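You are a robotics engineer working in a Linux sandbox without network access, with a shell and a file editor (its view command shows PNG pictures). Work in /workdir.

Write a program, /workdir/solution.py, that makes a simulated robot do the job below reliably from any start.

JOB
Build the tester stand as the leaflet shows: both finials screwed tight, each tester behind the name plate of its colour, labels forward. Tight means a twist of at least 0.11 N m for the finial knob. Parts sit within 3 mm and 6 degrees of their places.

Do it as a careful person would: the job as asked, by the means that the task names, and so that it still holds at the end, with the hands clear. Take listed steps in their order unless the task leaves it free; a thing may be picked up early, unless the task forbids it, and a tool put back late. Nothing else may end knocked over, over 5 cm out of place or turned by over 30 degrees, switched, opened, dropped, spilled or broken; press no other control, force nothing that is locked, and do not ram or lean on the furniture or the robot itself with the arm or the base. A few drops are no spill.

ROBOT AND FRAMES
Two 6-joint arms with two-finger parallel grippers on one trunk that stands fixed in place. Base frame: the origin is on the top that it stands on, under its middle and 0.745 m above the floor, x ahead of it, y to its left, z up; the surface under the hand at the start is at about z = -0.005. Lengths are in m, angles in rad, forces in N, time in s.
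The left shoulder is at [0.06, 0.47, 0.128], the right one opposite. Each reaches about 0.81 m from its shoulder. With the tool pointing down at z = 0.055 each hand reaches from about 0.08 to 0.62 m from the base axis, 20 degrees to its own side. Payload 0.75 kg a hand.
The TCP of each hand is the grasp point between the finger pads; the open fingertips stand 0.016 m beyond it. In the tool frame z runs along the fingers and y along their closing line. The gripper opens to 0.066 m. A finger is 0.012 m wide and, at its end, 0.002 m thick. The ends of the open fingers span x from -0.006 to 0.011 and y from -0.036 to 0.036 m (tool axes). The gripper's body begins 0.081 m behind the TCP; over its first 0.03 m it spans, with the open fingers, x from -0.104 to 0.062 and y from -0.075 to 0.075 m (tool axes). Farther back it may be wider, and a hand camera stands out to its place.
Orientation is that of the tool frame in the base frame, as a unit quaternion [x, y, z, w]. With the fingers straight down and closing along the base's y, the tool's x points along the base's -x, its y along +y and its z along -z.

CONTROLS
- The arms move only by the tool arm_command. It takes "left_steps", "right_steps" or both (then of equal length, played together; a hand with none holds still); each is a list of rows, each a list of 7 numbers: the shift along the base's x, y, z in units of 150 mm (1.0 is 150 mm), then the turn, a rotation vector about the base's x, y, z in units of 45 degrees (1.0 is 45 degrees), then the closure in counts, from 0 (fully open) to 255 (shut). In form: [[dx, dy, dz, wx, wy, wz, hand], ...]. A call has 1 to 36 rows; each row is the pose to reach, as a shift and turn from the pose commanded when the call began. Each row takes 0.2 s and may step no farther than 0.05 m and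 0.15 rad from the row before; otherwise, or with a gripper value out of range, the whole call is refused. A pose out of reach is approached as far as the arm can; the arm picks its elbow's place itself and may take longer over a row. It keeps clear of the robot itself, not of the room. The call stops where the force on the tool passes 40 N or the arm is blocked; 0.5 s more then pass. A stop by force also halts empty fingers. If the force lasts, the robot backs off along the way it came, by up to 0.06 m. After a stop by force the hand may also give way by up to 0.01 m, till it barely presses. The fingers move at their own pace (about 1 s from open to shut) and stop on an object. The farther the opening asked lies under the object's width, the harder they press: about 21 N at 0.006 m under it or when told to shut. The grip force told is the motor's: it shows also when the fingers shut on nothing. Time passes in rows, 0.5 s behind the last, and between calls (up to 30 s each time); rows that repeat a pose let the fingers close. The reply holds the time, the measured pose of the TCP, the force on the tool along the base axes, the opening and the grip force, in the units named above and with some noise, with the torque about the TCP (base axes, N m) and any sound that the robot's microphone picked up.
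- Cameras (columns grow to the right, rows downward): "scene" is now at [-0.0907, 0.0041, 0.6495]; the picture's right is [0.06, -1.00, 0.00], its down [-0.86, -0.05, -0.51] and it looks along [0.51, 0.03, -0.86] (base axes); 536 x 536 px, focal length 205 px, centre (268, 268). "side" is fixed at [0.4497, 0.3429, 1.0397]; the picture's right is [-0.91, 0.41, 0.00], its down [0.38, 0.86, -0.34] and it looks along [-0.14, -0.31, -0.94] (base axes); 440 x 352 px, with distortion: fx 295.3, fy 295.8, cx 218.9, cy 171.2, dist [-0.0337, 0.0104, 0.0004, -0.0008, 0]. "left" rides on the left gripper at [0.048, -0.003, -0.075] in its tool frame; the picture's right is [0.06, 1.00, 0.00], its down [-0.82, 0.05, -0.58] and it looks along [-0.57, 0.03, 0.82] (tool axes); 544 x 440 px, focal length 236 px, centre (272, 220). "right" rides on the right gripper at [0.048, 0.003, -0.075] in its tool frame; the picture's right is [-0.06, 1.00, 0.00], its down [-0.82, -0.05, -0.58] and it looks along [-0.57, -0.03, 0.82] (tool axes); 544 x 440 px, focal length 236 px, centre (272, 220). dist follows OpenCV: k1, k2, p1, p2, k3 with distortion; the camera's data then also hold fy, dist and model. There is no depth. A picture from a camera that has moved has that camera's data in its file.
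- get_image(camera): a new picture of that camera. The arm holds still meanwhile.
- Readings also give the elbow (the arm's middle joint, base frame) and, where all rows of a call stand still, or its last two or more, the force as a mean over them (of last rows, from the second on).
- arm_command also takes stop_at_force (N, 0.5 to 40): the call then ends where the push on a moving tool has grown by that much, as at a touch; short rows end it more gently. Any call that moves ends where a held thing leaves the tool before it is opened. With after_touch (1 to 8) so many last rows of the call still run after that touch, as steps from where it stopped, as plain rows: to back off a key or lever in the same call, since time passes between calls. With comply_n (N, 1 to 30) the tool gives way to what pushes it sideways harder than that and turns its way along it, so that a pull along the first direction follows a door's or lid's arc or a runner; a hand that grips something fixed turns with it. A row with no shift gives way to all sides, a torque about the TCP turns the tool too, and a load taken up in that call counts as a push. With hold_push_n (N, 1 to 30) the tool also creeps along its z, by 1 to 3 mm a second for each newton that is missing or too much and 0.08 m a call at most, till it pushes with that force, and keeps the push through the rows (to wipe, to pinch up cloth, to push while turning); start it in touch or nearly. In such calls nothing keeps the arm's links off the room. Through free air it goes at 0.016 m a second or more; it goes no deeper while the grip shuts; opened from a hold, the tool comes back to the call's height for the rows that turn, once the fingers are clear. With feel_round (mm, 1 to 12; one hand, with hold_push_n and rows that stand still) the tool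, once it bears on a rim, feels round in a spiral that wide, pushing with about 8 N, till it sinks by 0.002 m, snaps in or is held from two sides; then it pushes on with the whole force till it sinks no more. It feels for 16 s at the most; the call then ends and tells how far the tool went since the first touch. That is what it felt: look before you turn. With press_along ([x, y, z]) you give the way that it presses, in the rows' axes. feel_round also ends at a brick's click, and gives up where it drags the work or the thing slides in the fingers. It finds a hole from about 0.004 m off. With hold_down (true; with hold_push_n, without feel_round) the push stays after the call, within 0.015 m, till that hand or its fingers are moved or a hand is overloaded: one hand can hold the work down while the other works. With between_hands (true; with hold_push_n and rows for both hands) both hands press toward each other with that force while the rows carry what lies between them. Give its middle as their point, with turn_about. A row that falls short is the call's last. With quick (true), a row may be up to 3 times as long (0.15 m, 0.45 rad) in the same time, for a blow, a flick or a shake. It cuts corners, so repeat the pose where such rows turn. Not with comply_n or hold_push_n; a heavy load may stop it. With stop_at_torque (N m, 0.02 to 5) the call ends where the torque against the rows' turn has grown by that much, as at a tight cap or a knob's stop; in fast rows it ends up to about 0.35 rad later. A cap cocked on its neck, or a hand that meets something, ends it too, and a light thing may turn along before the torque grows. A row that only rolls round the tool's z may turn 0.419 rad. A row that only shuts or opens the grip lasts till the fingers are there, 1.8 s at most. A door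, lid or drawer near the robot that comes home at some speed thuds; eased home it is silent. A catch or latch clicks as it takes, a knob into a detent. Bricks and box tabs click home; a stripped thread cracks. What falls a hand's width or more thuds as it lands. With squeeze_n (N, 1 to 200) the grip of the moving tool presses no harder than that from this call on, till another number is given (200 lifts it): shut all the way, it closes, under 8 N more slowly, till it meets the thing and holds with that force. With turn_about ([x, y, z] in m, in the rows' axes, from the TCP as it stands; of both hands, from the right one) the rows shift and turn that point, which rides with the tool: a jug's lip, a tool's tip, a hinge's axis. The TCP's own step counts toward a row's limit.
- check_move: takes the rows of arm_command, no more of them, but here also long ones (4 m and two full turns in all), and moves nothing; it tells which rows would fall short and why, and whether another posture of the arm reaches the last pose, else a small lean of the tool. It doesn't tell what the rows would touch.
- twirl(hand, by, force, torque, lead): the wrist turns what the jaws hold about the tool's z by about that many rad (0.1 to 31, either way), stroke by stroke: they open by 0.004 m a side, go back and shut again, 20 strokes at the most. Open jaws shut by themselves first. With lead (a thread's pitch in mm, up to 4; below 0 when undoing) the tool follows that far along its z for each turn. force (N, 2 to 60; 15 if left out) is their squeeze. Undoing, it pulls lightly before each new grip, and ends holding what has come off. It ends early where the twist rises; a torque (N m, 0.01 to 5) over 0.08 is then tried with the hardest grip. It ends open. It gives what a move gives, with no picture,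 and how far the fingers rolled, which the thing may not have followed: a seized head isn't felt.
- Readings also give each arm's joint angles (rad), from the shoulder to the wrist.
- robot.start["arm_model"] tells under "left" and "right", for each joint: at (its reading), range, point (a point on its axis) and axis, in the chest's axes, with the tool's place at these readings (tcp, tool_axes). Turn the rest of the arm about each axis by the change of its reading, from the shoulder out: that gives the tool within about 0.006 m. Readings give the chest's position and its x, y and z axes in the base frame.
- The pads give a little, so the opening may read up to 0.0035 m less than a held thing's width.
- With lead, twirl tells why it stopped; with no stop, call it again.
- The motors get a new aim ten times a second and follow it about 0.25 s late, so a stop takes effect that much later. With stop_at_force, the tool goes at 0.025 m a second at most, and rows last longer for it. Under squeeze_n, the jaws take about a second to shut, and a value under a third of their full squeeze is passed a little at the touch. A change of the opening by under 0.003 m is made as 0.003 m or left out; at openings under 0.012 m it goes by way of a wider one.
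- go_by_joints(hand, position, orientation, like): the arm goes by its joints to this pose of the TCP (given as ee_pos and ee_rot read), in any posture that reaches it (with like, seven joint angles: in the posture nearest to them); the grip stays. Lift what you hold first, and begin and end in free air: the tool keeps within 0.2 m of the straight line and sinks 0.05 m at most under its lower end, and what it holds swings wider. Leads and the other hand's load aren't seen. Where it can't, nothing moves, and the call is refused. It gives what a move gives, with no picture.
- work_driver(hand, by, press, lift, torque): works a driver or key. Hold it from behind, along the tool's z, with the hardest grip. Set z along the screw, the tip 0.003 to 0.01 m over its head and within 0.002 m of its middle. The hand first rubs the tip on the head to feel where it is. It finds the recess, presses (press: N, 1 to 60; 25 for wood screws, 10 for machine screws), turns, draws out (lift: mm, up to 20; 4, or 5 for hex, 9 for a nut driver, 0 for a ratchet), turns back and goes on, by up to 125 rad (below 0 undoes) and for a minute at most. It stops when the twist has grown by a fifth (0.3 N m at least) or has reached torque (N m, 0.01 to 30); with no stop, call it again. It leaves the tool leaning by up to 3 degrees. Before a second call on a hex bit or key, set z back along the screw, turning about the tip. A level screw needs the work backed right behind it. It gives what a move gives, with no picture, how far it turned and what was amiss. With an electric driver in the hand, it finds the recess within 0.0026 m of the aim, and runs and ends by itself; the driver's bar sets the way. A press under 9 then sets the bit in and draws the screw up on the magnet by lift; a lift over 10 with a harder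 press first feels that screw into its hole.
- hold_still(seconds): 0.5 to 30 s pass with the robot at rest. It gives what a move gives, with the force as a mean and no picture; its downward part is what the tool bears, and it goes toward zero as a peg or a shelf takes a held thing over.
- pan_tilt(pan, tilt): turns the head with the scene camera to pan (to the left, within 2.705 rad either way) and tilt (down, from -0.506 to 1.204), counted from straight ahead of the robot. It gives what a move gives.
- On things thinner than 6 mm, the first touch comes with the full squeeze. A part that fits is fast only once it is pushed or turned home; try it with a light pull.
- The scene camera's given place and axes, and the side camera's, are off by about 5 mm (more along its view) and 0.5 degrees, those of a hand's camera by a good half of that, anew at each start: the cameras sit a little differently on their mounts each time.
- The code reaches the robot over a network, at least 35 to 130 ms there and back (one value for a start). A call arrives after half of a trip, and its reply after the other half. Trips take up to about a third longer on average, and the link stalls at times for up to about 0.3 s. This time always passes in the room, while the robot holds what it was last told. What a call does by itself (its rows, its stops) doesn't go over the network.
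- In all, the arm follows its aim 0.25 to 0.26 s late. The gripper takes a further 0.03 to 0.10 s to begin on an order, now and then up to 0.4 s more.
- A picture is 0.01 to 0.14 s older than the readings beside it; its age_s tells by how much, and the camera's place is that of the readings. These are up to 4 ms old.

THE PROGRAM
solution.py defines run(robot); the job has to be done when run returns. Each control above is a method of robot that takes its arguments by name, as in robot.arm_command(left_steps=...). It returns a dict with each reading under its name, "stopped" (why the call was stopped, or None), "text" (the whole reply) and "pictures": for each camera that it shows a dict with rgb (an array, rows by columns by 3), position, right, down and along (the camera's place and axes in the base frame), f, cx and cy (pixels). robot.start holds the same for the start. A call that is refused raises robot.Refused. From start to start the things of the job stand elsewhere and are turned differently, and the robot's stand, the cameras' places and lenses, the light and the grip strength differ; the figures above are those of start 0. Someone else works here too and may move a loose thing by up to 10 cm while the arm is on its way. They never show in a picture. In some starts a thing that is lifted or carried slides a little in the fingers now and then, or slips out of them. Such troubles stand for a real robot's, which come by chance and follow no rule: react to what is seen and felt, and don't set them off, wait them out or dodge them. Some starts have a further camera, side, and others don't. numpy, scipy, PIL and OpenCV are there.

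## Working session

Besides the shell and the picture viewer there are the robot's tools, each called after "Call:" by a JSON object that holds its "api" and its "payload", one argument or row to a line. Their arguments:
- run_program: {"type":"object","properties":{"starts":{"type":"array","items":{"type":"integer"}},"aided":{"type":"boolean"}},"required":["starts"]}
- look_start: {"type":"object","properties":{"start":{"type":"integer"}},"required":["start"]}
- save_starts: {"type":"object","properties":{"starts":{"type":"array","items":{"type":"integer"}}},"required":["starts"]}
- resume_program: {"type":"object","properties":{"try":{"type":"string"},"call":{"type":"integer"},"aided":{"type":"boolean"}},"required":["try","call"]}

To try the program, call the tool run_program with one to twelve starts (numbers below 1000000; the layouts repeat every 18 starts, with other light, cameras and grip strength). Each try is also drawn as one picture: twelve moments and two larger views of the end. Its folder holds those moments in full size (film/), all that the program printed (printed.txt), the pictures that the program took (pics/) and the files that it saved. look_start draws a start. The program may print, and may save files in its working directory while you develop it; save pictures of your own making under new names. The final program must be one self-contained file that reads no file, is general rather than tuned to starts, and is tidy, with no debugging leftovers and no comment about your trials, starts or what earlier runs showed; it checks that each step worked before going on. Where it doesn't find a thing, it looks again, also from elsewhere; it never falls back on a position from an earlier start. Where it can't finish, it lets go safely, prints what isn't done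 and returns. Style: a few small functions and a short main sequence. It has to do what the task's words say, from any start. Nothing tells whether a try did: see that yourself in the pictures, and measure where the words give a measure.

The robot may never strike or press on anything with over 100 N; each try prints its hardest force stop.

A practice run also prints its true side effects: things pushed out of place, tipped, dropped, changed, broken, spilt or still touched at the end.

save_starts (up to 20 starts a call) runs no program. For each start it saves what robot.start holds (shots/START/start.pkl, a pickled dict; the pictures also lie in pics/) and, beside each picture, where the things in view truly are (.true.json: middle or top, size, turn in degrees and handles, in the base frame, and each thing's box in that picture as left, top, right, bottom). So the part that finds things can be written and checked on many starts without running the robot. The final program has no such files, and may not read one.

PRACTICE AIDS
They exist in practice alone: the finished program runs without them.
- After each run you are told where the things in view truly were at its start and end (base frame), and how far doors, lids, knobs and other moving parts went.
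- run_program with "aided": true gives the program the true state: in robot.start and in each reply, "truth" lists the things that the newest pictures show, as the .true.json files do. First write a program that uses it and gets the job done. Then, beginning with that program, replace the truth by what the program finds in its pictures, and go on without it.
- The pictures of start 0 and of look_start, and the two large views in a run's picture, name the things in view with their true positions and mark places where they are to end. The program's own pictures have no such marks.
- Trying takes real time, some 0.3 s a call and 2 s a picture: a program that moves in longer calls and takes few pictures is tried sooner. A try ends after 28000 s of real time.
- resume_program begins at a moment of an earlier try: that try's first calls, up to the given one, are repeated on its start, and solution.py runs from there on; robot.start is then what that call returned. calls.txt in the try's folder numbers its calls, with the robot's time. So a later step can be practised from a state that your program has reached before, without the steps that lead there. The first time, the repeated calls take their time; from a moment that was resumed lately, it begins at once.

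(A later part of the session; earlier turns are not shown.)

```bash
cd /workdir && cat dev.py smoke.py t7.py ed.py tools.py resume.py lg.sh
```

```text
# ================= practice-only logging
import pickle as _pk, time as _tm, traceback as _tb, sys as _sys
np.set_printoptions(precision=2, suppress=True, linewidth=170)
_L = dict(calls=[], views=[], fits=[], notes=[]); _T0 = _tm.process_time(); _W0 = _tm.time()
_logf = open('log.txt', 'w')
def _tp(t): return shift(*np.array(t['centre']) * 1000) @ turn(z=t['yaw'])
def log(*a):
    if a[0] == 'SURVEY':
        c = a[1]; _L['survey'] = ([(t.name, _name(t.shape), t.pose, t.sunk) for t in c.things], _sol(c.scenery), len(_L['calls']))
        a = ('SURVEY missing', [t.name for t in c.things if t.pose is None], 'finials', [(t.pose[:3, 3].round(), t.pose[2, 2].round()) for t in c.finials if t.pose is not None])
    if a[0] == 'STATE':
        c = a[1]; _L.setdefault('states', []).append((len(_L['calls']), a[2].name, [(t.pose, t.sunk, c.things.index(t.holder) if t.holder else None, t.is_tight) for t in c.things])); return
    if a[0] in ('SEEN', 'HELD'):
        if a[1].shape in (FINIAL, PLINTH): return
        c = _L['cell']; T = _L['calls'][-1]['r'].get('truth')
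        if not T: return
        _L['tp'] = ([t for t in T if t['name'] == 'display plinth'] + [_L.get('tp') or [t for t in _L['st'] if t['name'] == 'display plinth'][0]])[0]
        mine = inv(c.plinth.pose @ shift(z=16)) @ a[2] @ shift(*a[1].shape.middle)
        t = min(T, key=lambda t: norm((inv(_tp(_L['tp'])) @ _tp(t) - mine)[:3, 3])); true = inv(_tp(_L['tp'])) @ _tp(t)
        a = (a[0], a[1].name, '|', t['name'], true[:3, 3].round(1), 'tilt', t['tilt'], 'err', (mine - true)[:3, 3].round(1), 'yaw err %.1f' % heading(inv(true) @ mine))
    print(f"[{len(_L['calls'])}]", *a, file=_logf, flush=True)
def _name(sh):
    for k, v in globals().items():
        if v is sh: return k
    for k, v in MATS.items():
        if v is sh: return f"MATS['{k}']"
def _sol(l): return [(_name(s), p) for s, p in l if _name(s)]
class _Robot:
    def __init__(s, r): s._r = r; s.start = r.start; s.Refused = r.Refused
    def __getattr__(s, n):
        def f(**k):
            r = getattr(s._r, n)(**k)
            who = [fr.name for fr in _tb.extract_stack()[:-1] if fr.name not in ('call', 'run', '<module>', 'f', 'g')][-5:]
            _L['calls'].append(dict(name=n, args=k, who=who, r={a: b for a, b in r.items() if a != 'pictures'},
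                aims=[(a.aim, a.lead) for a in _L['cell'].arms] if 'cell' in _L else None))
            extra = [l for l in r['text'].split('\n') if l and not l.startswith(('time', 'left_', 'right_', 'chest', 'head', 'stops so far', 'stopped')) and 'joints allow' not in l]
            if n != 'get_image' and (extra or r.get('stopped')): log('REPLY', n, r.get('stopped'), extra)
            return r
        return f
_vi = View.__init__
def _v(s, picture, pose, screens=()):
    _vi(s, picture, pose, screens); s.n = len(_L['calls'])
    _L['views'].append(dict(n=s.n, pic={k: v for k, v in picture.items() if k != 'rgb'}, pose=pose, screens=_sol(screens)))
View.__init__ = _v
_fi = Fit.__init__
def _f(s, shape, guess, views, slack, screens=(), frame=None):
    _fi(s, shape, guess, views, slack, screens, frame)
    who = _sys._getframe(1).f_code.co_name
    _L['fits'].append(dict(n=len(_L['calls']), who=who, shape=_name(shape), guess=guess, views=[(v.n, v.pose) for v in views], slack=slack, screens=_sol(screens), frame=frame, pose=s.pose, quality=s.quality, count=s.count))
    if not who.startswith('<'): log('fit', len(_L['fits']) - 1, who, _name(shape), 'q %.2f n %d' % (s.quality, s.count), 'moved', difference(s.pose, guess) / spread(1, 1))
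Fit.__init__ = _f
_ci = Cell.__init__
def _c(s, robot): _ci(s, robot); _L['cell'] = s
Cell.__init__ = _c
_ti = Trouble.__init__
def _t(s, *a): _ti(s, *a); log('TROUBLE', *a, [fr.name for fr in _tb.extract_stack()[:-1]][-5:])
Trouble.__init__ = _t
_persist = persist
def persist(cell, step, thing):
    try: _persist(cell, step, thing)
    except Trouble:
        if thing.shape not in (*ROUND, PLATE) or _L.get('gave up', 0) > 1: raise
        _L['gave up'] = _L.get('gave up', 0) + 1; clear_hands(cell)
    if thing is cell.things[-1] and _L.get('gave up'): raise Trouble('dev: skipped parts')
_print = print; _said = set()
def print(*a, **k):
    if k: return _print(*a, **k)
    if a[0][:60] not in _said: _said.add(a[0][:60]); _print(a[0][:150], *a[1:])
_run = run
def run(robot):
    _L['st'] = robot.start.get('truth')
    try: _run(_Robot(robot))
    except Exception as e: log(_tb.format_exc()); print('CRASH', repr(e))
    finally:
        c = _L.pop('cell'); _L['errors'] = [a.links.errors for a in c.arms]; _L['mounts'] = [a.mount for a in c.arms]; _L['whites'] = [a.white for a in c.arms]
        _L['things'] = [(t.name, _name(t.shape), t.pose) for t in c.things]; _L['scenery'] = _sol(c.scenery)
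        _L['start'] = {a: b for a, b in robot.start.items() if a != 'pictures'}
        _L['start']['pictures'] = {n: {k: v for k, v in p.items() if k != 'rgb'} for n, p in robot.start['pictures'].items()}
        log('END cpu %.0f wall %.0f sim %.0f pics %d' % (_tm.process_time() - _T0, _tm.time() - _W0, c.readings['time'], len(_L['views'])))
        _pk.dump(_L, open('log.pkl', 'wb'))
# smoke.py run start [full]: runs solution.py on an ideal mock robot from a logged survey (vision stubbed); log in /tmp/smoke/log.txt
import sys,os,runpy,numpy as np,tools,time
from scipy.spatial.transform import Rotation
r=tools.Run(sys.argv[1],sys.argv[2]);os.makedirs('/tmp/smoke',exist_ok=True);os.chdir('/tmp/smoke')
G={};exec(compile(open('/workdir/solution.py').read().replace('[:2]) < 3:','[:2]) < 30:'),'/workdir/solution.py','exec'),G)
class Mock:
    class Refused(Exception): pass
    def __init__(s):
        s.P={k:tools.eepose(r.start,k) for k in('left','right')};s.W={k:66. for k in s.P};s.t=0
        s.start=dict(r.start);s.start.pop('truth',0);s.M=dict(zip(s.P,r.mounts));s.want=0
        s.A=dict(s.P);s.K={k:G['Linkage']((60,470*g,128)) for k,g in(('left',1),('right',-1))}
    def rep(s,**k):
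        d=dict(stopped=None,text='',time=s.t)
        for a,P in s.P.items(): d.update({a+'_ee_pos':P[:3,3]/1000,a+'_ee_rot':Rotation.from_matrix(P[:3,:3]).as_quat(),a+'_gripper_width':s.W[a]/1000,a+'_contact_force':[0,0,0],a+'_ft_torque':[0,0,0]})
        return dict(d,**k)
    def arm_command(s,**k):
        for a in s.P:
            rows=k.get(a+'_steps')
            if rows:
                assert 1<=len(rows)<=36;P0=s.A[a];s.t+=.2*len(rows)+.5
                for w in rows:
                    P=tools.moved(P0,np.array(w[:6])*np.repeat([150,np.pi/4],3));d=tools.difference(P,s.A[a]);assert np.linalg.norm(d[:3])<=50 and np.linalg.norm(d[3:])<=.15 and 0<=w[6]<=255,d;s.A[a]=P
                    K=s.K[a];q=K.read_joints(P);L=G['FRICTION_LEAD'];s.P[a]=K.read_pose(np.clip(K.read_joints(s.P[a]),q-L,q+L))
                s.W[a]=s.want if w[6]==255 else 66*(1-w[6]/255)
        s.n=getattr(s,'n',0)+('stop_at_torque' in k);r=s.rep()
        if s.n==3 and w[6]==255:
            r['left_ft_torque']=r['right_ft_torque']=[0,0,.4]
            if 'stop_at_torque' in k: r['stopped']='the torque grew';s.A=dict(s.A,**{a:s.P[a] for a in s.P if a+'_steps' in k})
        if w[6]==0: s.n=0
        return r
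    def pan_tilt(s,**k): return s.rep()
    def hold_still(s,**k): return s.rep()
    def get_image(s,camera):
        p=dict(r.start['pictures'][camera],rgb=np.full((440,544,3),100,'u1'))
        if camera in s.P: C=s.P[camera]@s.M[camera];p.update(position=C[:3,3]/1000,right=C[:3,0],down=C[:3,1],along=C[:3,2])
        return dict(pictures={camera:p},text='')
F=G['Fit'];fi=F.__init__
def f(s,*a,**k): fi(s,*a,**k);s.quality=.9*(s.count>0)
F.__init__=f;F.search=lambda s:None;F.refine=lambda s,x:None
G['View'].likeness=lambda s,p,h:np.ones(len(p));rl=G['read_label'];G['read_label']=lambda *a,**k:0*np.nan_to_num(rl(*a))+np.eye(4)
sv=G['survey']
def survey(c):
    if len(sys.argv)>3: sv(c)
    th,sc,_=r.survey if hasattr(r,'survey') else (r.things,r.scenery,0)
    for a,e in zip(c.arms,r.errors): a.links.errors=e;c.robot._r.A[a.side]=c.robot._r.P[a.side]=a.links.read_pose(a.home)
    c.call('hold_still')
    for a in c.arms: a.aim=a.q;a.trim()
    c.scenery=[(eval(a,G),p) for a,p in sc]
    for t,(n,sh,p,*x) in zip(c.things,th): t.pose=p;t.sunk=(x+[0])[0]
    c.table=c.plinth.pose[2,3]
G['survey']=survey;pk=G['grasp']
def pick(c,a,t,g): c.robot._r.want=g.width;return pk(c,a,t,g)
G['grasp']=pick
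sk=G['sink'];G['sink']=lambda a,most,step=5:sk(a,most-12.5-1e-6,(most-12.5)/2)
np.seterr(all='ignore');G['run'](Mock());print(os.popen('grep -A30 Traceback log.txt;tail -1 log.txt').read())
# offline dry run of the planner on layouts (truth + rough finial places)
from lay import *
import time,tools
FIN={0:[(379,-286,1),(172,-269,1)],3:[(244,-121,1),(258,-333,1)],5:[(296,-149,-1),(266,-408,1)],1:[(174,-265,-1),(201,-452,1)],4:[(290,-140,1),(359,-342,1)],14:[(257,-178,1),(300,-375,1)]}
PIX={2:[(699,269,1),(743,217,1)],10:[(179,533,-1),(293,607,1)],15:[(686,645,-1),(843,608,1)],17:[(1234,600,1),(1374,653,1)]}
def prepared(k):
    c=cached(k);m=dict(c.scenery)[MATS['right']]
    F=FIN.get(k) or [(*apply(m,p)[:2],1) for p in((-80,-90,0),(70,-80,0))]
    if k in PIX:
        p=c.readings['pictures']['scene'];v=View(p,camera_pose(p));F=[(*onplane(v,(220+u%520/2,200+w%360/2),c.table+15)[:2],s) for u,w,s in PIX[k]]
    for t,(x,y,s) in zip(c.finials,F): t.pose=shift(x,y,surface_height(c,circle(x,y,0,8*(s>0))).max())@resting(FINIAL,turn(x=180*(s<0)))
    return c
def dry(c):
    res=[]
    for i in range(4):
        by=plinth_slide(c)
        if by is None: break
        g=c.plinth.pose=moved(c.plinth.pose,by);res+=[f'plinth {g[:2,3].round()} {heading(g):.0f}']
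    for j,t in enumerate(c.finials+c.things[1:]):
        if t.pose is None: res.append('MISSING '+t.name);t.pose=t.seat.pose;continue
        out=[]
        for i in range(6):
            g=t.seat if j>1 else waiting_spot(c,t)
            if g is None: break
            t.is_tight=True
            if t.is_done: break
            try: m=plan(c,t,g)
            except Trouble as e: out.append('FAIL(%d,%d)'%(len(ways(c,t,Spot(t.pose,t.sunk,t.holder))),len(ways(c,t,g))));c.move(t,g.pose);t.holder=g.holder;t.sunk=g.depth;break
            c.move(t,m.spot.pose);t.holder=m.spot.holder;t.sunk=m.spot.depth
            out.append(f"{m.arm.side[0]}{m.grip.tilt}w{m.grip.width}k{m.risk:.1f}"+(">%d,%d"%tuple(m.spot.pose[:2,3]) if m.spot.holder is not t.base or not m.spot.depth else ''))
        if out and(j<2 or len(out)!=1 or 'FAIL' in out[0] or m.risk>.35): res.append(t.name.replace('finial of the','fin')+' '+' '.join(out))
    return res
if __name__=='__main__':
    for k in sys.argv[1:]:
        t0=time.time();print(k,' | '.join(dry(prepared(int(k)))),'%.0fs'%(time.time()-t0),flush=True)
def sub(f,old,new):
    f='/workdir/src/'+[n for n in __import__('os').listdir('/workdir/src') if n.startswith(f+'_')][0] if len(f)==1 else f
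    s=open(f).read();assert s.count(old)==1,(f,old,s.count(old));open(f,'w').write(s.replace(old,new))
def span(f,a,b,new):
    f='/workdir/src/'+[n for n in __import__('os').listdir('/workdir/src') if n.startswith(f+'_')][0] if len(f)==1 else f
    s=open(f).read();i=s.index(a);j=s.index(b,i) if b else len(s);open(f,'w').write(s[:i]+new+s[j:])
import glob,pickle,sys
exec(''.join(open(f).read() for f in sorted(glob.glob('/workdir/src/[a-y]_*.py'))))
np.set_printoptions(precision=2,suppress=True,linewidth=150)
def draw(view,items,scale=1,crop=None,flip=True):
    im=view.rgb[:,:,::-1].clip(0,255).astype('u1');im=cv2.resize(im,None,fx=scale,fy=scale,interpolation=cv2.INTER_CUBIC);allp=[]
    for k,(sh,po,*scr) in enumerate(items):
        o=Outline(view,sh,po,po,scr[0] if scr else ())
        for u in o.pixels: cv2.circle(im,tuple(np.rint((u+.5)*scale-.5).astype(int).tolist()),1,[(0,0,255),(0,255,0),(255,255,0)][k%3],-1)
        allp.append(view.project(apply(po,sh.middle)))
    if crop:
        c=np.clip(allp[0]*scale,crop/2,np.array(im.shape[1::-1])-crop/2).astype(int);im=im[c[1]-crop//2:c[1]+crop//2,c[0]-crop//2:c[0]+crop//2]
    return np.ascontiguousarray(im[::-1,::-1] if flip else im)
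def sheet(ims,cols,out='/workdir/v/a.png'):
    ims=[i for i in ims if i is not None];H=max(i.shape[0] for i in ims);W=max(i.shape[1] for i in ims)
    ims=[cv2.copyMakeBorder(i,0,H-i.shape[0],0,W-i.shape[1],0) for i in ims]
    while len(ims)%cols: ims.append(ims[0]*0)
    cv2.imwrite(out,np.vstack([np.hstack(ims[i:i+cols]) for i in range(0,len(ims),cols)]))
def campose(c):
    T=np.eye(4);T[:3,:3]=Rotation.from_matrix(np.c_[c['right'],c['down'],c['along']]).as_matrix();T[:3,3]=np.array(c['position'])*1000;return T
def eepose(r,s):
    T=np.eye(4);T[:3,:3]=Rotation.from_quat(r[s+'_ee_rot']).as_matrix();T[:3,3]=np.array(r[s+'_ee_pos'])*1000;return T
def tri(obs):
    A=np.zeros((3,3));b=np.zeros(3)
    for v,uv in obs:
        d=unit(v.pose[:3,:3]@np.r_[(np.array(uv)-v.centre)/v.focal,1]);M=np.eye(3)-np.outer(d,d);A+=M;b+=M@v.pose[:3,3]
    return np.linalg.solve(A,b)
def onplane(v,uv,z):
    d=v.pose[:3,:3]@np.r_[(np.array(uv)-v.centre)/v.focal,1];return v.pose[:3,3]+d*(z-v.pose[2,3])/d[2]

import json,os
class Run:
    def __init__(s,n=None,k='*'):
        s.dir=sorted(glob.glob('/workdir/runs/*'))[-1] if n is None else glob.glob('/workdir/runs/%03d_start%s'%(int(n),k))[0]
        s.__dict__.update(pickle.load(open(s.dir+'/log.pkl','rb')));s.k=int(s.dir.split('start')[1]);s.cache={}
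        fs=sorted((int(os.path.basename(f).split('_')[0]),f) for f in glob.glob(s.dir+'/pics/*.png'));ns=[i+1 for i,c in enumerate(s.calls) if c['name']=='get_image']
        s.files=dict(zip(ns[::-1],[f for _,f in fs][::-1]))
        s.links=[Linkage((60,y,128)) for y in(470,-470)]
        for l,e in zip(s.links,s.errors): l.errors=e
    def view(s,n,cal=False):
        e=[v for v in s.views if v['n']==n][0];f=s.files[n]
        v=View(dict(e['pic'],rgb=cv2.imread(f)[:,:,::-1]),e['pose'],[(eval(a),p) for a,p in e['screens']]);v.n=n;v.side=f.split('_')[-1][:-4]
        if v.side!='scene':
            i=v.side=='right';k=s.links[i];v.q=k.read_joints(campose(e['pic'])@inv(s.mounts[i]));v.tool=k.true_pose(v.q)
            if cal:
                p=v.tool@s.mounts[i]@twist(k.errors[-6:]);v.screens=[(a,p@inv(v.pose)@b) for a,b in v.screens];v.pose=p
        return v
    def truth(s,n=None):
        return s.calls[n-1]['r']['truth'] if n else json.load(open(glob.glob(f'/workdir/shots/{s.k%18}/pics/*scene.true.json')[0]))['things']
    def showfit(s,i,scale=1,crop=None,nv=3):
        f=s.fits[i];out=[]
        for n,p in f['views'][:nv]:
            v=s.view(n);v.screens=[(a,p@inv(v.pose)@b) for a,b in v.screens];v.pose=p
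            out.append(label(draw(v,[(eval(f['shape']),f['pose'],[(eval(a),b) for a,b in f['screens']])],scale,crop,v.side!='scene'),f"fit{i} pic{n} q{f['quality']:.2f}"))
        return out
    def pic(s,n,scale=1):
        f=s.files[n];im=cv2.imread(f)
        if 'scene' not in f and 'side' not in f: im=im[::-1,::-1]
        return label(cv2.resize(im,None,fx=scale,fy=scale,interpolation=cv2.INTER_AREA if scale<1 else cv2.INTER_CUBIC),f.split('/')[-1][:-4])
def label(im,t):
    im=np.ascontiguousarray(im);cv2.putText(im,str(t),(4,14),0,.45,(0,255,255),1);return im
def fake_cell(r):
    class R: start=r.start
    c=Cell(R)
    for a,e in zip(c.arms,r.errors): a.links.errors=e.copy()
    return c
def surveyed(n,k):
    r=Run(n,k);c=fake_cell(r);S=[];V=[]
    for f in r.fits:
        if f['who']=='sight_plinth':
            m,p=f['views'][0];v=r.view(m);v.arm=c.arms[v.side=='right'];V.append(v)
            if f['count']>120 and f['quality']>.45:
                g=Fit(PLINTH,f['pose'],[v],spread(8,3.5),frame=v.pose);c.plinth.pose=shift(*g.pose[:3,3])@turn(z=heading(g.pose))
                S.append((v,inv(g.pose)@v.pose,np.linalg.cholesky(inv(9*inv(g.information)+np.diag(spread(.3,.06)**2))).T))
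    calibrate(c,S)
    for v in V: v.correct(v.arm.camera(v.q))
    o=r.view(r.views[0]['n']);f=Fit(PLINTH,c.plinth.pose,[o],spread(8,.7),frame=o.pose);o.correct(c.plinth.pose@inv(f.pose)@o.pose)
    c.table=c.plinth.pose[2,3]
    return r,c,o,V
LINK=LOWER_LINK
for _f in('a','b'):
    if os.path.exists(f'/workdir/v/{_f}.png'): os.remove(f'/workdir/v/{_f}.png')

def furnished(n,k):
    r,c,o,V=surveyed(n,k)
    for sh,ar,re in((LEAFLET,(530,0),(120,150)),(MATS['left'],(330,270),(130,130)),(MATS['right'],(330,-290),(130,130))):
        f=find_large(sh,o,(*ar,c.table),re,range(-116,-63,2));g=Fit(sh,f.pose,V,spread([4,4,0],[0,0,1]),c.solids());c.scenery.append((sh,g.pose))
    return r,c,o,V
def tpose(t): return shift(*np.r_[t['centre'][:2],t['foot_top_z'][0]]*1000)@turn(z=t['yaw'])
def log(*a): pass
def restored(r,things=None,scenery=None,n=None):
    c=fake_cell(r);c.readings=dict([k for k in r.calls[:n] if 'left_ee_pos' in k['r']][-1]['r'])
    c.scenery=[(eval(a),p) for a,p in scenery or r.scenery]
    for t,(nm,sh,p,*x) in zip(c.things,things or r.things):
        t.pose=p
        if x: t.sunk=x[0]
    c.table=c.plinth.pose[2,3]
    for a in c.arms: a.trim()
    return c
def zoom(r,n,p,half=30,size=280,items=()):
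    """crop of picture n about world point p (half-width in mm)"""
    v=r.view(n);fs=[q for f in r.fits for m,q in f['views'] if m==n]
    if fs: v.correct(fs[-1])
    p=np.array(p,float);u=v.project(p[None])[0];s=size/2/(half*v.focal/apply(inv(v.pose),p)[2])
    if s<0 or not((u>0).all() and (u<v.size).all()): return None
    M=np.array([[-s,0,size/2+s*u[0]],[0,-s,size/2+s*u[1]]]);im=cv2.warpAffine(cv2.imread(r.files[n]),M,(size,size),flags=cv2.INTER_CUBIC)
    im=(255*(im/255.)**.75).astype('u1')
    for k,(sh,po) in enumerate(items):
        for w in Outline(v,sh,po,po,()).pixels: cv2.circle(im,tuple(np.rint(M@np.r_[w,1]).astype(int).tolist()),1,[(0,0,255),(0,255,0),(255,255,0)][k%3],-1)
    return label(im,f'{r.k}:{n}')
def lastfit(r,n,shape): return [f for f in r.fits if f['n']<=n and f['shape']==shape][-1]['pose']
def fitviews(r,f):
    out=[]
    for n,p in f['views']:
        v=r.view(n);v.correct(p);out.append(v)
    return out,[(eval(a),b) for a,b in f['screens']]
# resume.py RUN START CALL [extra.py]: appends the logged state at CALL (a STATE point) to solution.py, for resume_program
import sys,pickle,base64,zlib
from tools import *
r=Run(sys.argv[1],sys.argv[2]);n=int(sys.argv[3]);st=[s for s in r.states if s[0]<=n][-1];print('state at',st[0],st[1])
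if hasattr(r,'whites'): W=r.whites
else:
    W=[]
    for s in('left','right'):
        T=[(r.view(f['views'][0][0]),f['pose']) for f in r.fits if f['who']=='sight_plinth' and f['quality']>.55 and s in r.files[f['views'][0][0]]][:5]
        W.append(np.percentile(np.vstack([sample(v.rgb,v.project(apply(p,[grid((120,80),10)+[0,0,32]])))[0] for v,p in T]),60,axis=0).astype('f4'))
if int(sys.argv[1])>19: A=[a for a,_ in r.calls[n]['aims']]
else:
    A=[]
    for s,K in zip(('left','right'),r.links):
        C=K.read_pose(K.read_joints(eepose(r.start,s))+USUAL_SAG)
        for c in r.calls[:n]:
            w=c['args'].get(s+'_steps')
            if w: C=eepose(c['r'],s) if c['r']['stopped'] else moved(C,np.array(w[-1][:6])*np.repeat([150,np.pi/4],3))
        A.append(K.read_joints(C))
L=lambda x:None if x is None else np.asarray(x).tolist()
D=dict(aims=[L(a) for a in A],errors=[L(e) for e in r.errors],mounts=[L(m) for m in r.mounts],whites=[L(w) for w in W],scenery=[(a,L(p)) for a,p in r.survey[1]],table=float(r.survey[0][0][2][2,3]),things=[(L(p),*x) for p,*x in st[2]])
open('solution.py','a').write('''
_R = %r
_ri = _Robot.__init__
def _r(s, r):
    _ri(s, r); p = dict(position=[0,0,0], right=[1,0,0], down=[0,1,0], along=[0,0,1])
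    s.start = dict(r.hold_still(seconds=0.5), pictures=dict(left=p, right=p)); _L['st'] = r.get_image(camera='scene').get('truth')
_Robot.__init__ = _r
def survey(c):
    for a, e, m, w in zip(c.arms, _R['errors'], _R['mounts'], _R['whites']): a.links.errors, a.mount, a.white = np.array(e), np.array(m), np.array(w, 'f4')
    for a, q in zip(c.arms, _R['aims']): a.aim = np.array(q); a.trim()
    c.scenery, c.table = [(eval(a), np.array(p)) for a, p in _R['scenery']], _R['table']
    for t, (p, t.sunk, h, t.is_tight) in zip(c.things, _R['things']): t.pose, t.holder = None if p is None else np.array(p), None if h is None else c.things[h]
    log('SURVEY', c)
'''%D+(open(sys.argv[4]).read() if len(sys.argv)>4 else ''))
#!/bin/bash
# lg.sh run start from to [extra-exclude-regex]
grep -v -E "sight_plinth|colour|survey|${5:-zzzz}" /workdir/runs/$(printf %03d $1)_start$2/log.txt | awk -F'[][]' -v a=$3 -v b=$4 '$2>=a && $2<=b' | sed -E 's/ +/ /g; s/\[ /[/g; s/ \]/]/g; s/-?0\. /0 /g; s/np.float64|array//g; s/ moved / /; s/\(the readings.*measured one//' | cut -c1-${W:-190}
```

```bash
cd /workdir && cat t31.py && cat t8.py && cat lay.py && grep -h "left the tool" runs/*/log.txt | cut -c1-250 | head -20
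```

```text
from t30 import *
import re
ims=[]
for k in (19,20,22,23,24,26,28,30):
    r=Run(22,k)
    for l in open(r.dir+'/log.txt'):
        if 'pulled' not in l: continue
        n=int(l[1:l.index(']')]);c,t=state_at(r,n);f=[f for f in r.fits if f['n']==n and f['shape']=='POST'][0]
        V,scr=fitviews(r,f);v=V[0];tool=v.tool
        ff=[g for g in r.fits if g['n']<n and g['shape']=='FINIAL'][-2];grip=inv(r.view(ff['views'][0][0]).tool)@ff['pose']
        foot=apply(tool,grip[:3,3])
        g=f['guess'];g1=shift(*foot-apply(g,(0,0,196)))@g
        res=[Fit(POST,x,[v],spread([3,3,0],[1.5,1.5,1]),scr,x@shift(z=190)) for x in (g,g1)]
        z=lambda m:max([t['centre'][2] for t in r.calls[m-1]['r']['truth'] if 'post' in t['name']]+[0])*1000
        print(k,n,'rise %.0f'%(z(n-1)-z(n-7)),*['| q%.2f n%d %s'%(x.quality,x.count,(apply(inv(tool)@x.pose,(0,0,196))-grip[:3,3])[:2].round(1)) for x in res])
        if len(ims)<12 and (k,n) not in[(24,x) for x in(504,520,536,551,566)]: ims.append(zoom(r,v.n,foot-[0,0,30],70,240,[(POST,x.pose) for x in res]))
sheet(ims,6)
# why no way: t8.py run start thingname [goal]
from t7 import *
def why(c,t,spot):
    from collections import Counter
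    for arm in c.arms:
      for g in GRIPS[t.shape]:
        tool=spot.pose@g.pose
        if tool[2,2]>-.3 or abs(tool[2,1])>.2: continue
        st=[arm.links.joints_for(at,0) for at in (shift(z=8)@tool,backed_off(tool),shift(z=spot.depth+LIFT)@tool)]
        ok=[arm.links.allows(q,.03) for q in st]
        if st[0][2]<.3: continue
        o=c.solids(t);w=min(g.width+14,OPEN)
        worst=min((c.gap([s],[b],30),nm(s[0]),nm(b[0]),i) for i,(q,op) in enumerate(zip(st,(w,OPEN,g.width))) for s in arm.solids(q,op) for b in o)
        yield arm.side[0],g.kind,tool[:3,2].round(1),ok,st[1].round(2),round(c.gap(hand_solids(tool,w),o,20),1),round(worst[0],1),worst[1:]
def nm(sh):
    import tools
    return ([k for k,v in vars(tools).items() if v is sh]+['MAT'])[0]
if __name__=='__main__':
    r=Run(*sys.argv[1:3]);c=restored(r,*r.survey) if hasattr(r,'survey') else restored(r)
    for t in c.things:
        if sys.argv[3] in t.name: break
        g=t.seat if t.base else plinth_spot(c);t.pose=g.pose
    print(t.pose)
    for x in why(c,t,t.seat if len(sys.argv)>4 else Spot(t.pose,t.sunk,None)): print(*x)
from tools import *
def layout(k):
    S=pickle.load(open(f'/workdir/shots/{k}/start.pkl','rb'))
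    class R: start=S
    c=Cell(R);T={}
    for f in glob.glob(f'/workdir/shots/{k}/pics/*.true.json'):
        for t in json.load(open(f))['things']: T[t['name'],tuple(t['centre'])]=t
    T=list(T.values());by=lambda n:[t for t in T if t['name']==n]
    c.plinth.pose=tpose(by('display plinth')[0]);c.table=c.plinth.pose[2,3]
    c.riser.pose=tpose(by('riser')[0]);c.header.pose=tpose(by('header card')[0])
    for L,n in((c.posts,'display post'),(c.plates,'name plate'),(c.testers,'tester')):
        for t,x in zip(L,by(n)): t.pose=tpose(x)
    for t in c.posts+c.plates+[c.header]: t.sunk=10
    x=by('blotter cup')
    if x: x=x[0];c.cup.pose=tpose(x) if x['tilt']<20 else shift(*np.array(x['centre'])*1000)@turn(z=x['yaw'])@turn(y=90)@shift(z=-47)
    p=S['pictures']['scene'];o=View(p,camera_pose(p),[s for a in c.arms for s in a.solids(a.q)])
    c.scenery.append((WALLS,find_large(TABLE,o,(310,0,c.table),(120,160),range(-105,-74)).pose))
    c.scenery.append((LEAFLET,find_large(LEAFLET,o,(530,0,c.table),150,FACING_ROBOT).pose))
    c.scenery.append((MATS['left'],c.header.pose@shift(0,-106,-4)));m=c.posts[0].pose.copy();m[:3,3]=(m+c.posts[1].pose)[:3,3]/2
    c.scenery.append((MATS['right'],m@shift(0,-100,-4)))
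    return c
def topview(c,extra=(),name=''):
    im=np.full((330,520,3),255,'u1')
    for (sh,p),col in [(s,(0,0,0)) for s in c.solids()]+[(s,(0,0,255)) for s in extra]:
        if sh is WALLS: continue
        P=apply(p,sh.points);u=np.c_[260-P[:,1]*.48,310-P[:,0]*.48].astype(np.int32);cv2.polylines(im,[cv2.convexHull(u)],True,col)
        if sh is PLINTH:
            for q in apply(p,[(-112,70,0),(112,70,0)]): cv2.circle(im,(int(260-q[1]*.48),int(310-q[0]*.48)),4,col,-1)
    cv2.putText(im,str(name),(4,20),0,.7,(255,0,0),2);return im
def cached(k):
    f=f'/workdir/v/lay{k}.pkl'
    if not os.path.exists(f):
        c=layout(k);nm={id(v):n for n,v in globals().items()};nm.update({id(v):f"MATS['{n}']" for n,v in MATS.items()})
        pickle.dump(([(t.pose,t.sunk) for t in c.things],[(nm[id(s)],p) for s,p in c.scenery]),open(f,'wb'))
    class R: start=pickle.load(open(f'/workdir/shots/{k}/start.pkl','rb'))
    c=Cell(R);th,sc=pickle.load(open(f,'rb'));c.scenery=[(eval(a),p) for a,p in sc]
    for t,x in zip(c.things,th): t.pose,t.sunk=x
    c.table=c.plinth.pose[2,3];return c
if __name__=='__main__': sheet([topview(cached(k),name=k) for k in (0,1,3,6,7,9,10,12,13,14,15,2)],3)
[71] REPLY arm_command stopped in row 3 (right hand): the held thing left the tool; the commanded pose is now the measured one ['stops so far: 1, the hardest at 40 N', 'stopped in row 3 (right hand): the held thing left the tool; the commanded pose i
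[71] TROUBLE the right arm was stopped (stopped in row 3 (right hand): the held thing left the tool; the commanded pose is now the measured one) ['run', 'bring', 'place', 'travel', 'follow']
[223] REPLY arm_command stopped in row 7 (left hand): the held thing left the tool; the commanded pose is now the measured one ['stopped in row 7 (left hand): the held thing left the tool; the commanded pose is now the measured one']
[223] TROUBLE the left arm was stopped (stopped in row 7 (left hand): the held thing left the tool; the commanded pose is now the measured one) ['run', 'bring', 'pick', 'slide', 'follow']
[266] REPLY arm_command stopped in row 14 (right hand): the held thing left the tool; the commanded pose is now the measured one []
[266] TROUBLE the right arm did not get there (stopped in row 14 (right hand): the held thing left the tool; the commanded pose is now the measured one) ['bring', 'transfer', 'insert', 'travel', 'follow']
[64] REPLY arm_command stopped in row 20 (right hand): the held thing left the tool; the commanded pose is now the measured one []
[64] TROUBLE the right arm did not get there (stopped in row 20 (right hand): the held thing left the tool; the commanded pose is now the measured one) ['persist', 'persist', 'draw_near', 'slide', 'follow']
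[115] REPLY arm_command stopped in row 4 (right hand): the held thing left the tool; the commanded pose is now the measured one []
[115] TROUBLE the right arm did not get there (stopped in row 4 (right hand): the held thing left the tool; the commanded pose is now the measured one) ['persist', 'persist', 'draw_near', 'slide', 'follow']
[165] REPLY arm_command stopped in row 3 (right hand): the held thing left the tool; the commanded pose is now the measured one []
[165] TROUBLE the right arm did not get there (stopped in row 3 (right hand): the held thing left the tool; the commanded pose is now the measured one) ['persist', 'persist', 'draw_near', 'slide', 'follow']
[102] REPLY arm_command stopped in row 9 (left hand): the held thing left the tool; the commanded pose is now the measured one []
[102] TROUBLE the left arm did not get there (stopped in row 9 (left hand): the held thing left the tool; the commanded pose is now the measured one) ['persist', 'persist', 'draw_near', 'slide', 'follow']
[157] REPLY arm_command stopped in row 2 (left hand): the held thing left the tool; the commanded pose is now the measured one []
[157] TROUBLE the left arm did not get there (stopped in row 2 (left hand): the held thing left the tool; the commanded pose is now the measured one) ['persist', 'persist', 'draw_near', 'slide', 'follow']
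[211] REPLY arm_command stopped in row 7 (left hand): the held thing left the tool; the commanded pose is now the measured one []
[211] TROUBLE the left arm did not get there (stopped in row 7 (left hand): the held thing left the tool; the commanded pose is now the measured one) ['persist', 'persist', 'draw_near', 'slide', 'follow']
[265] REPLY arm_command stopped in row 6 (left hand): the held thing left the tool; the commanded pose is now the measured one []
[265] TROUBLE the left arm did not get there (stopped in row 6 (left hand): the held thing left the tool; the commanded pose is now the measured one) ['persist', 'persist', 'draw_near', 'slide', 'follow']
```

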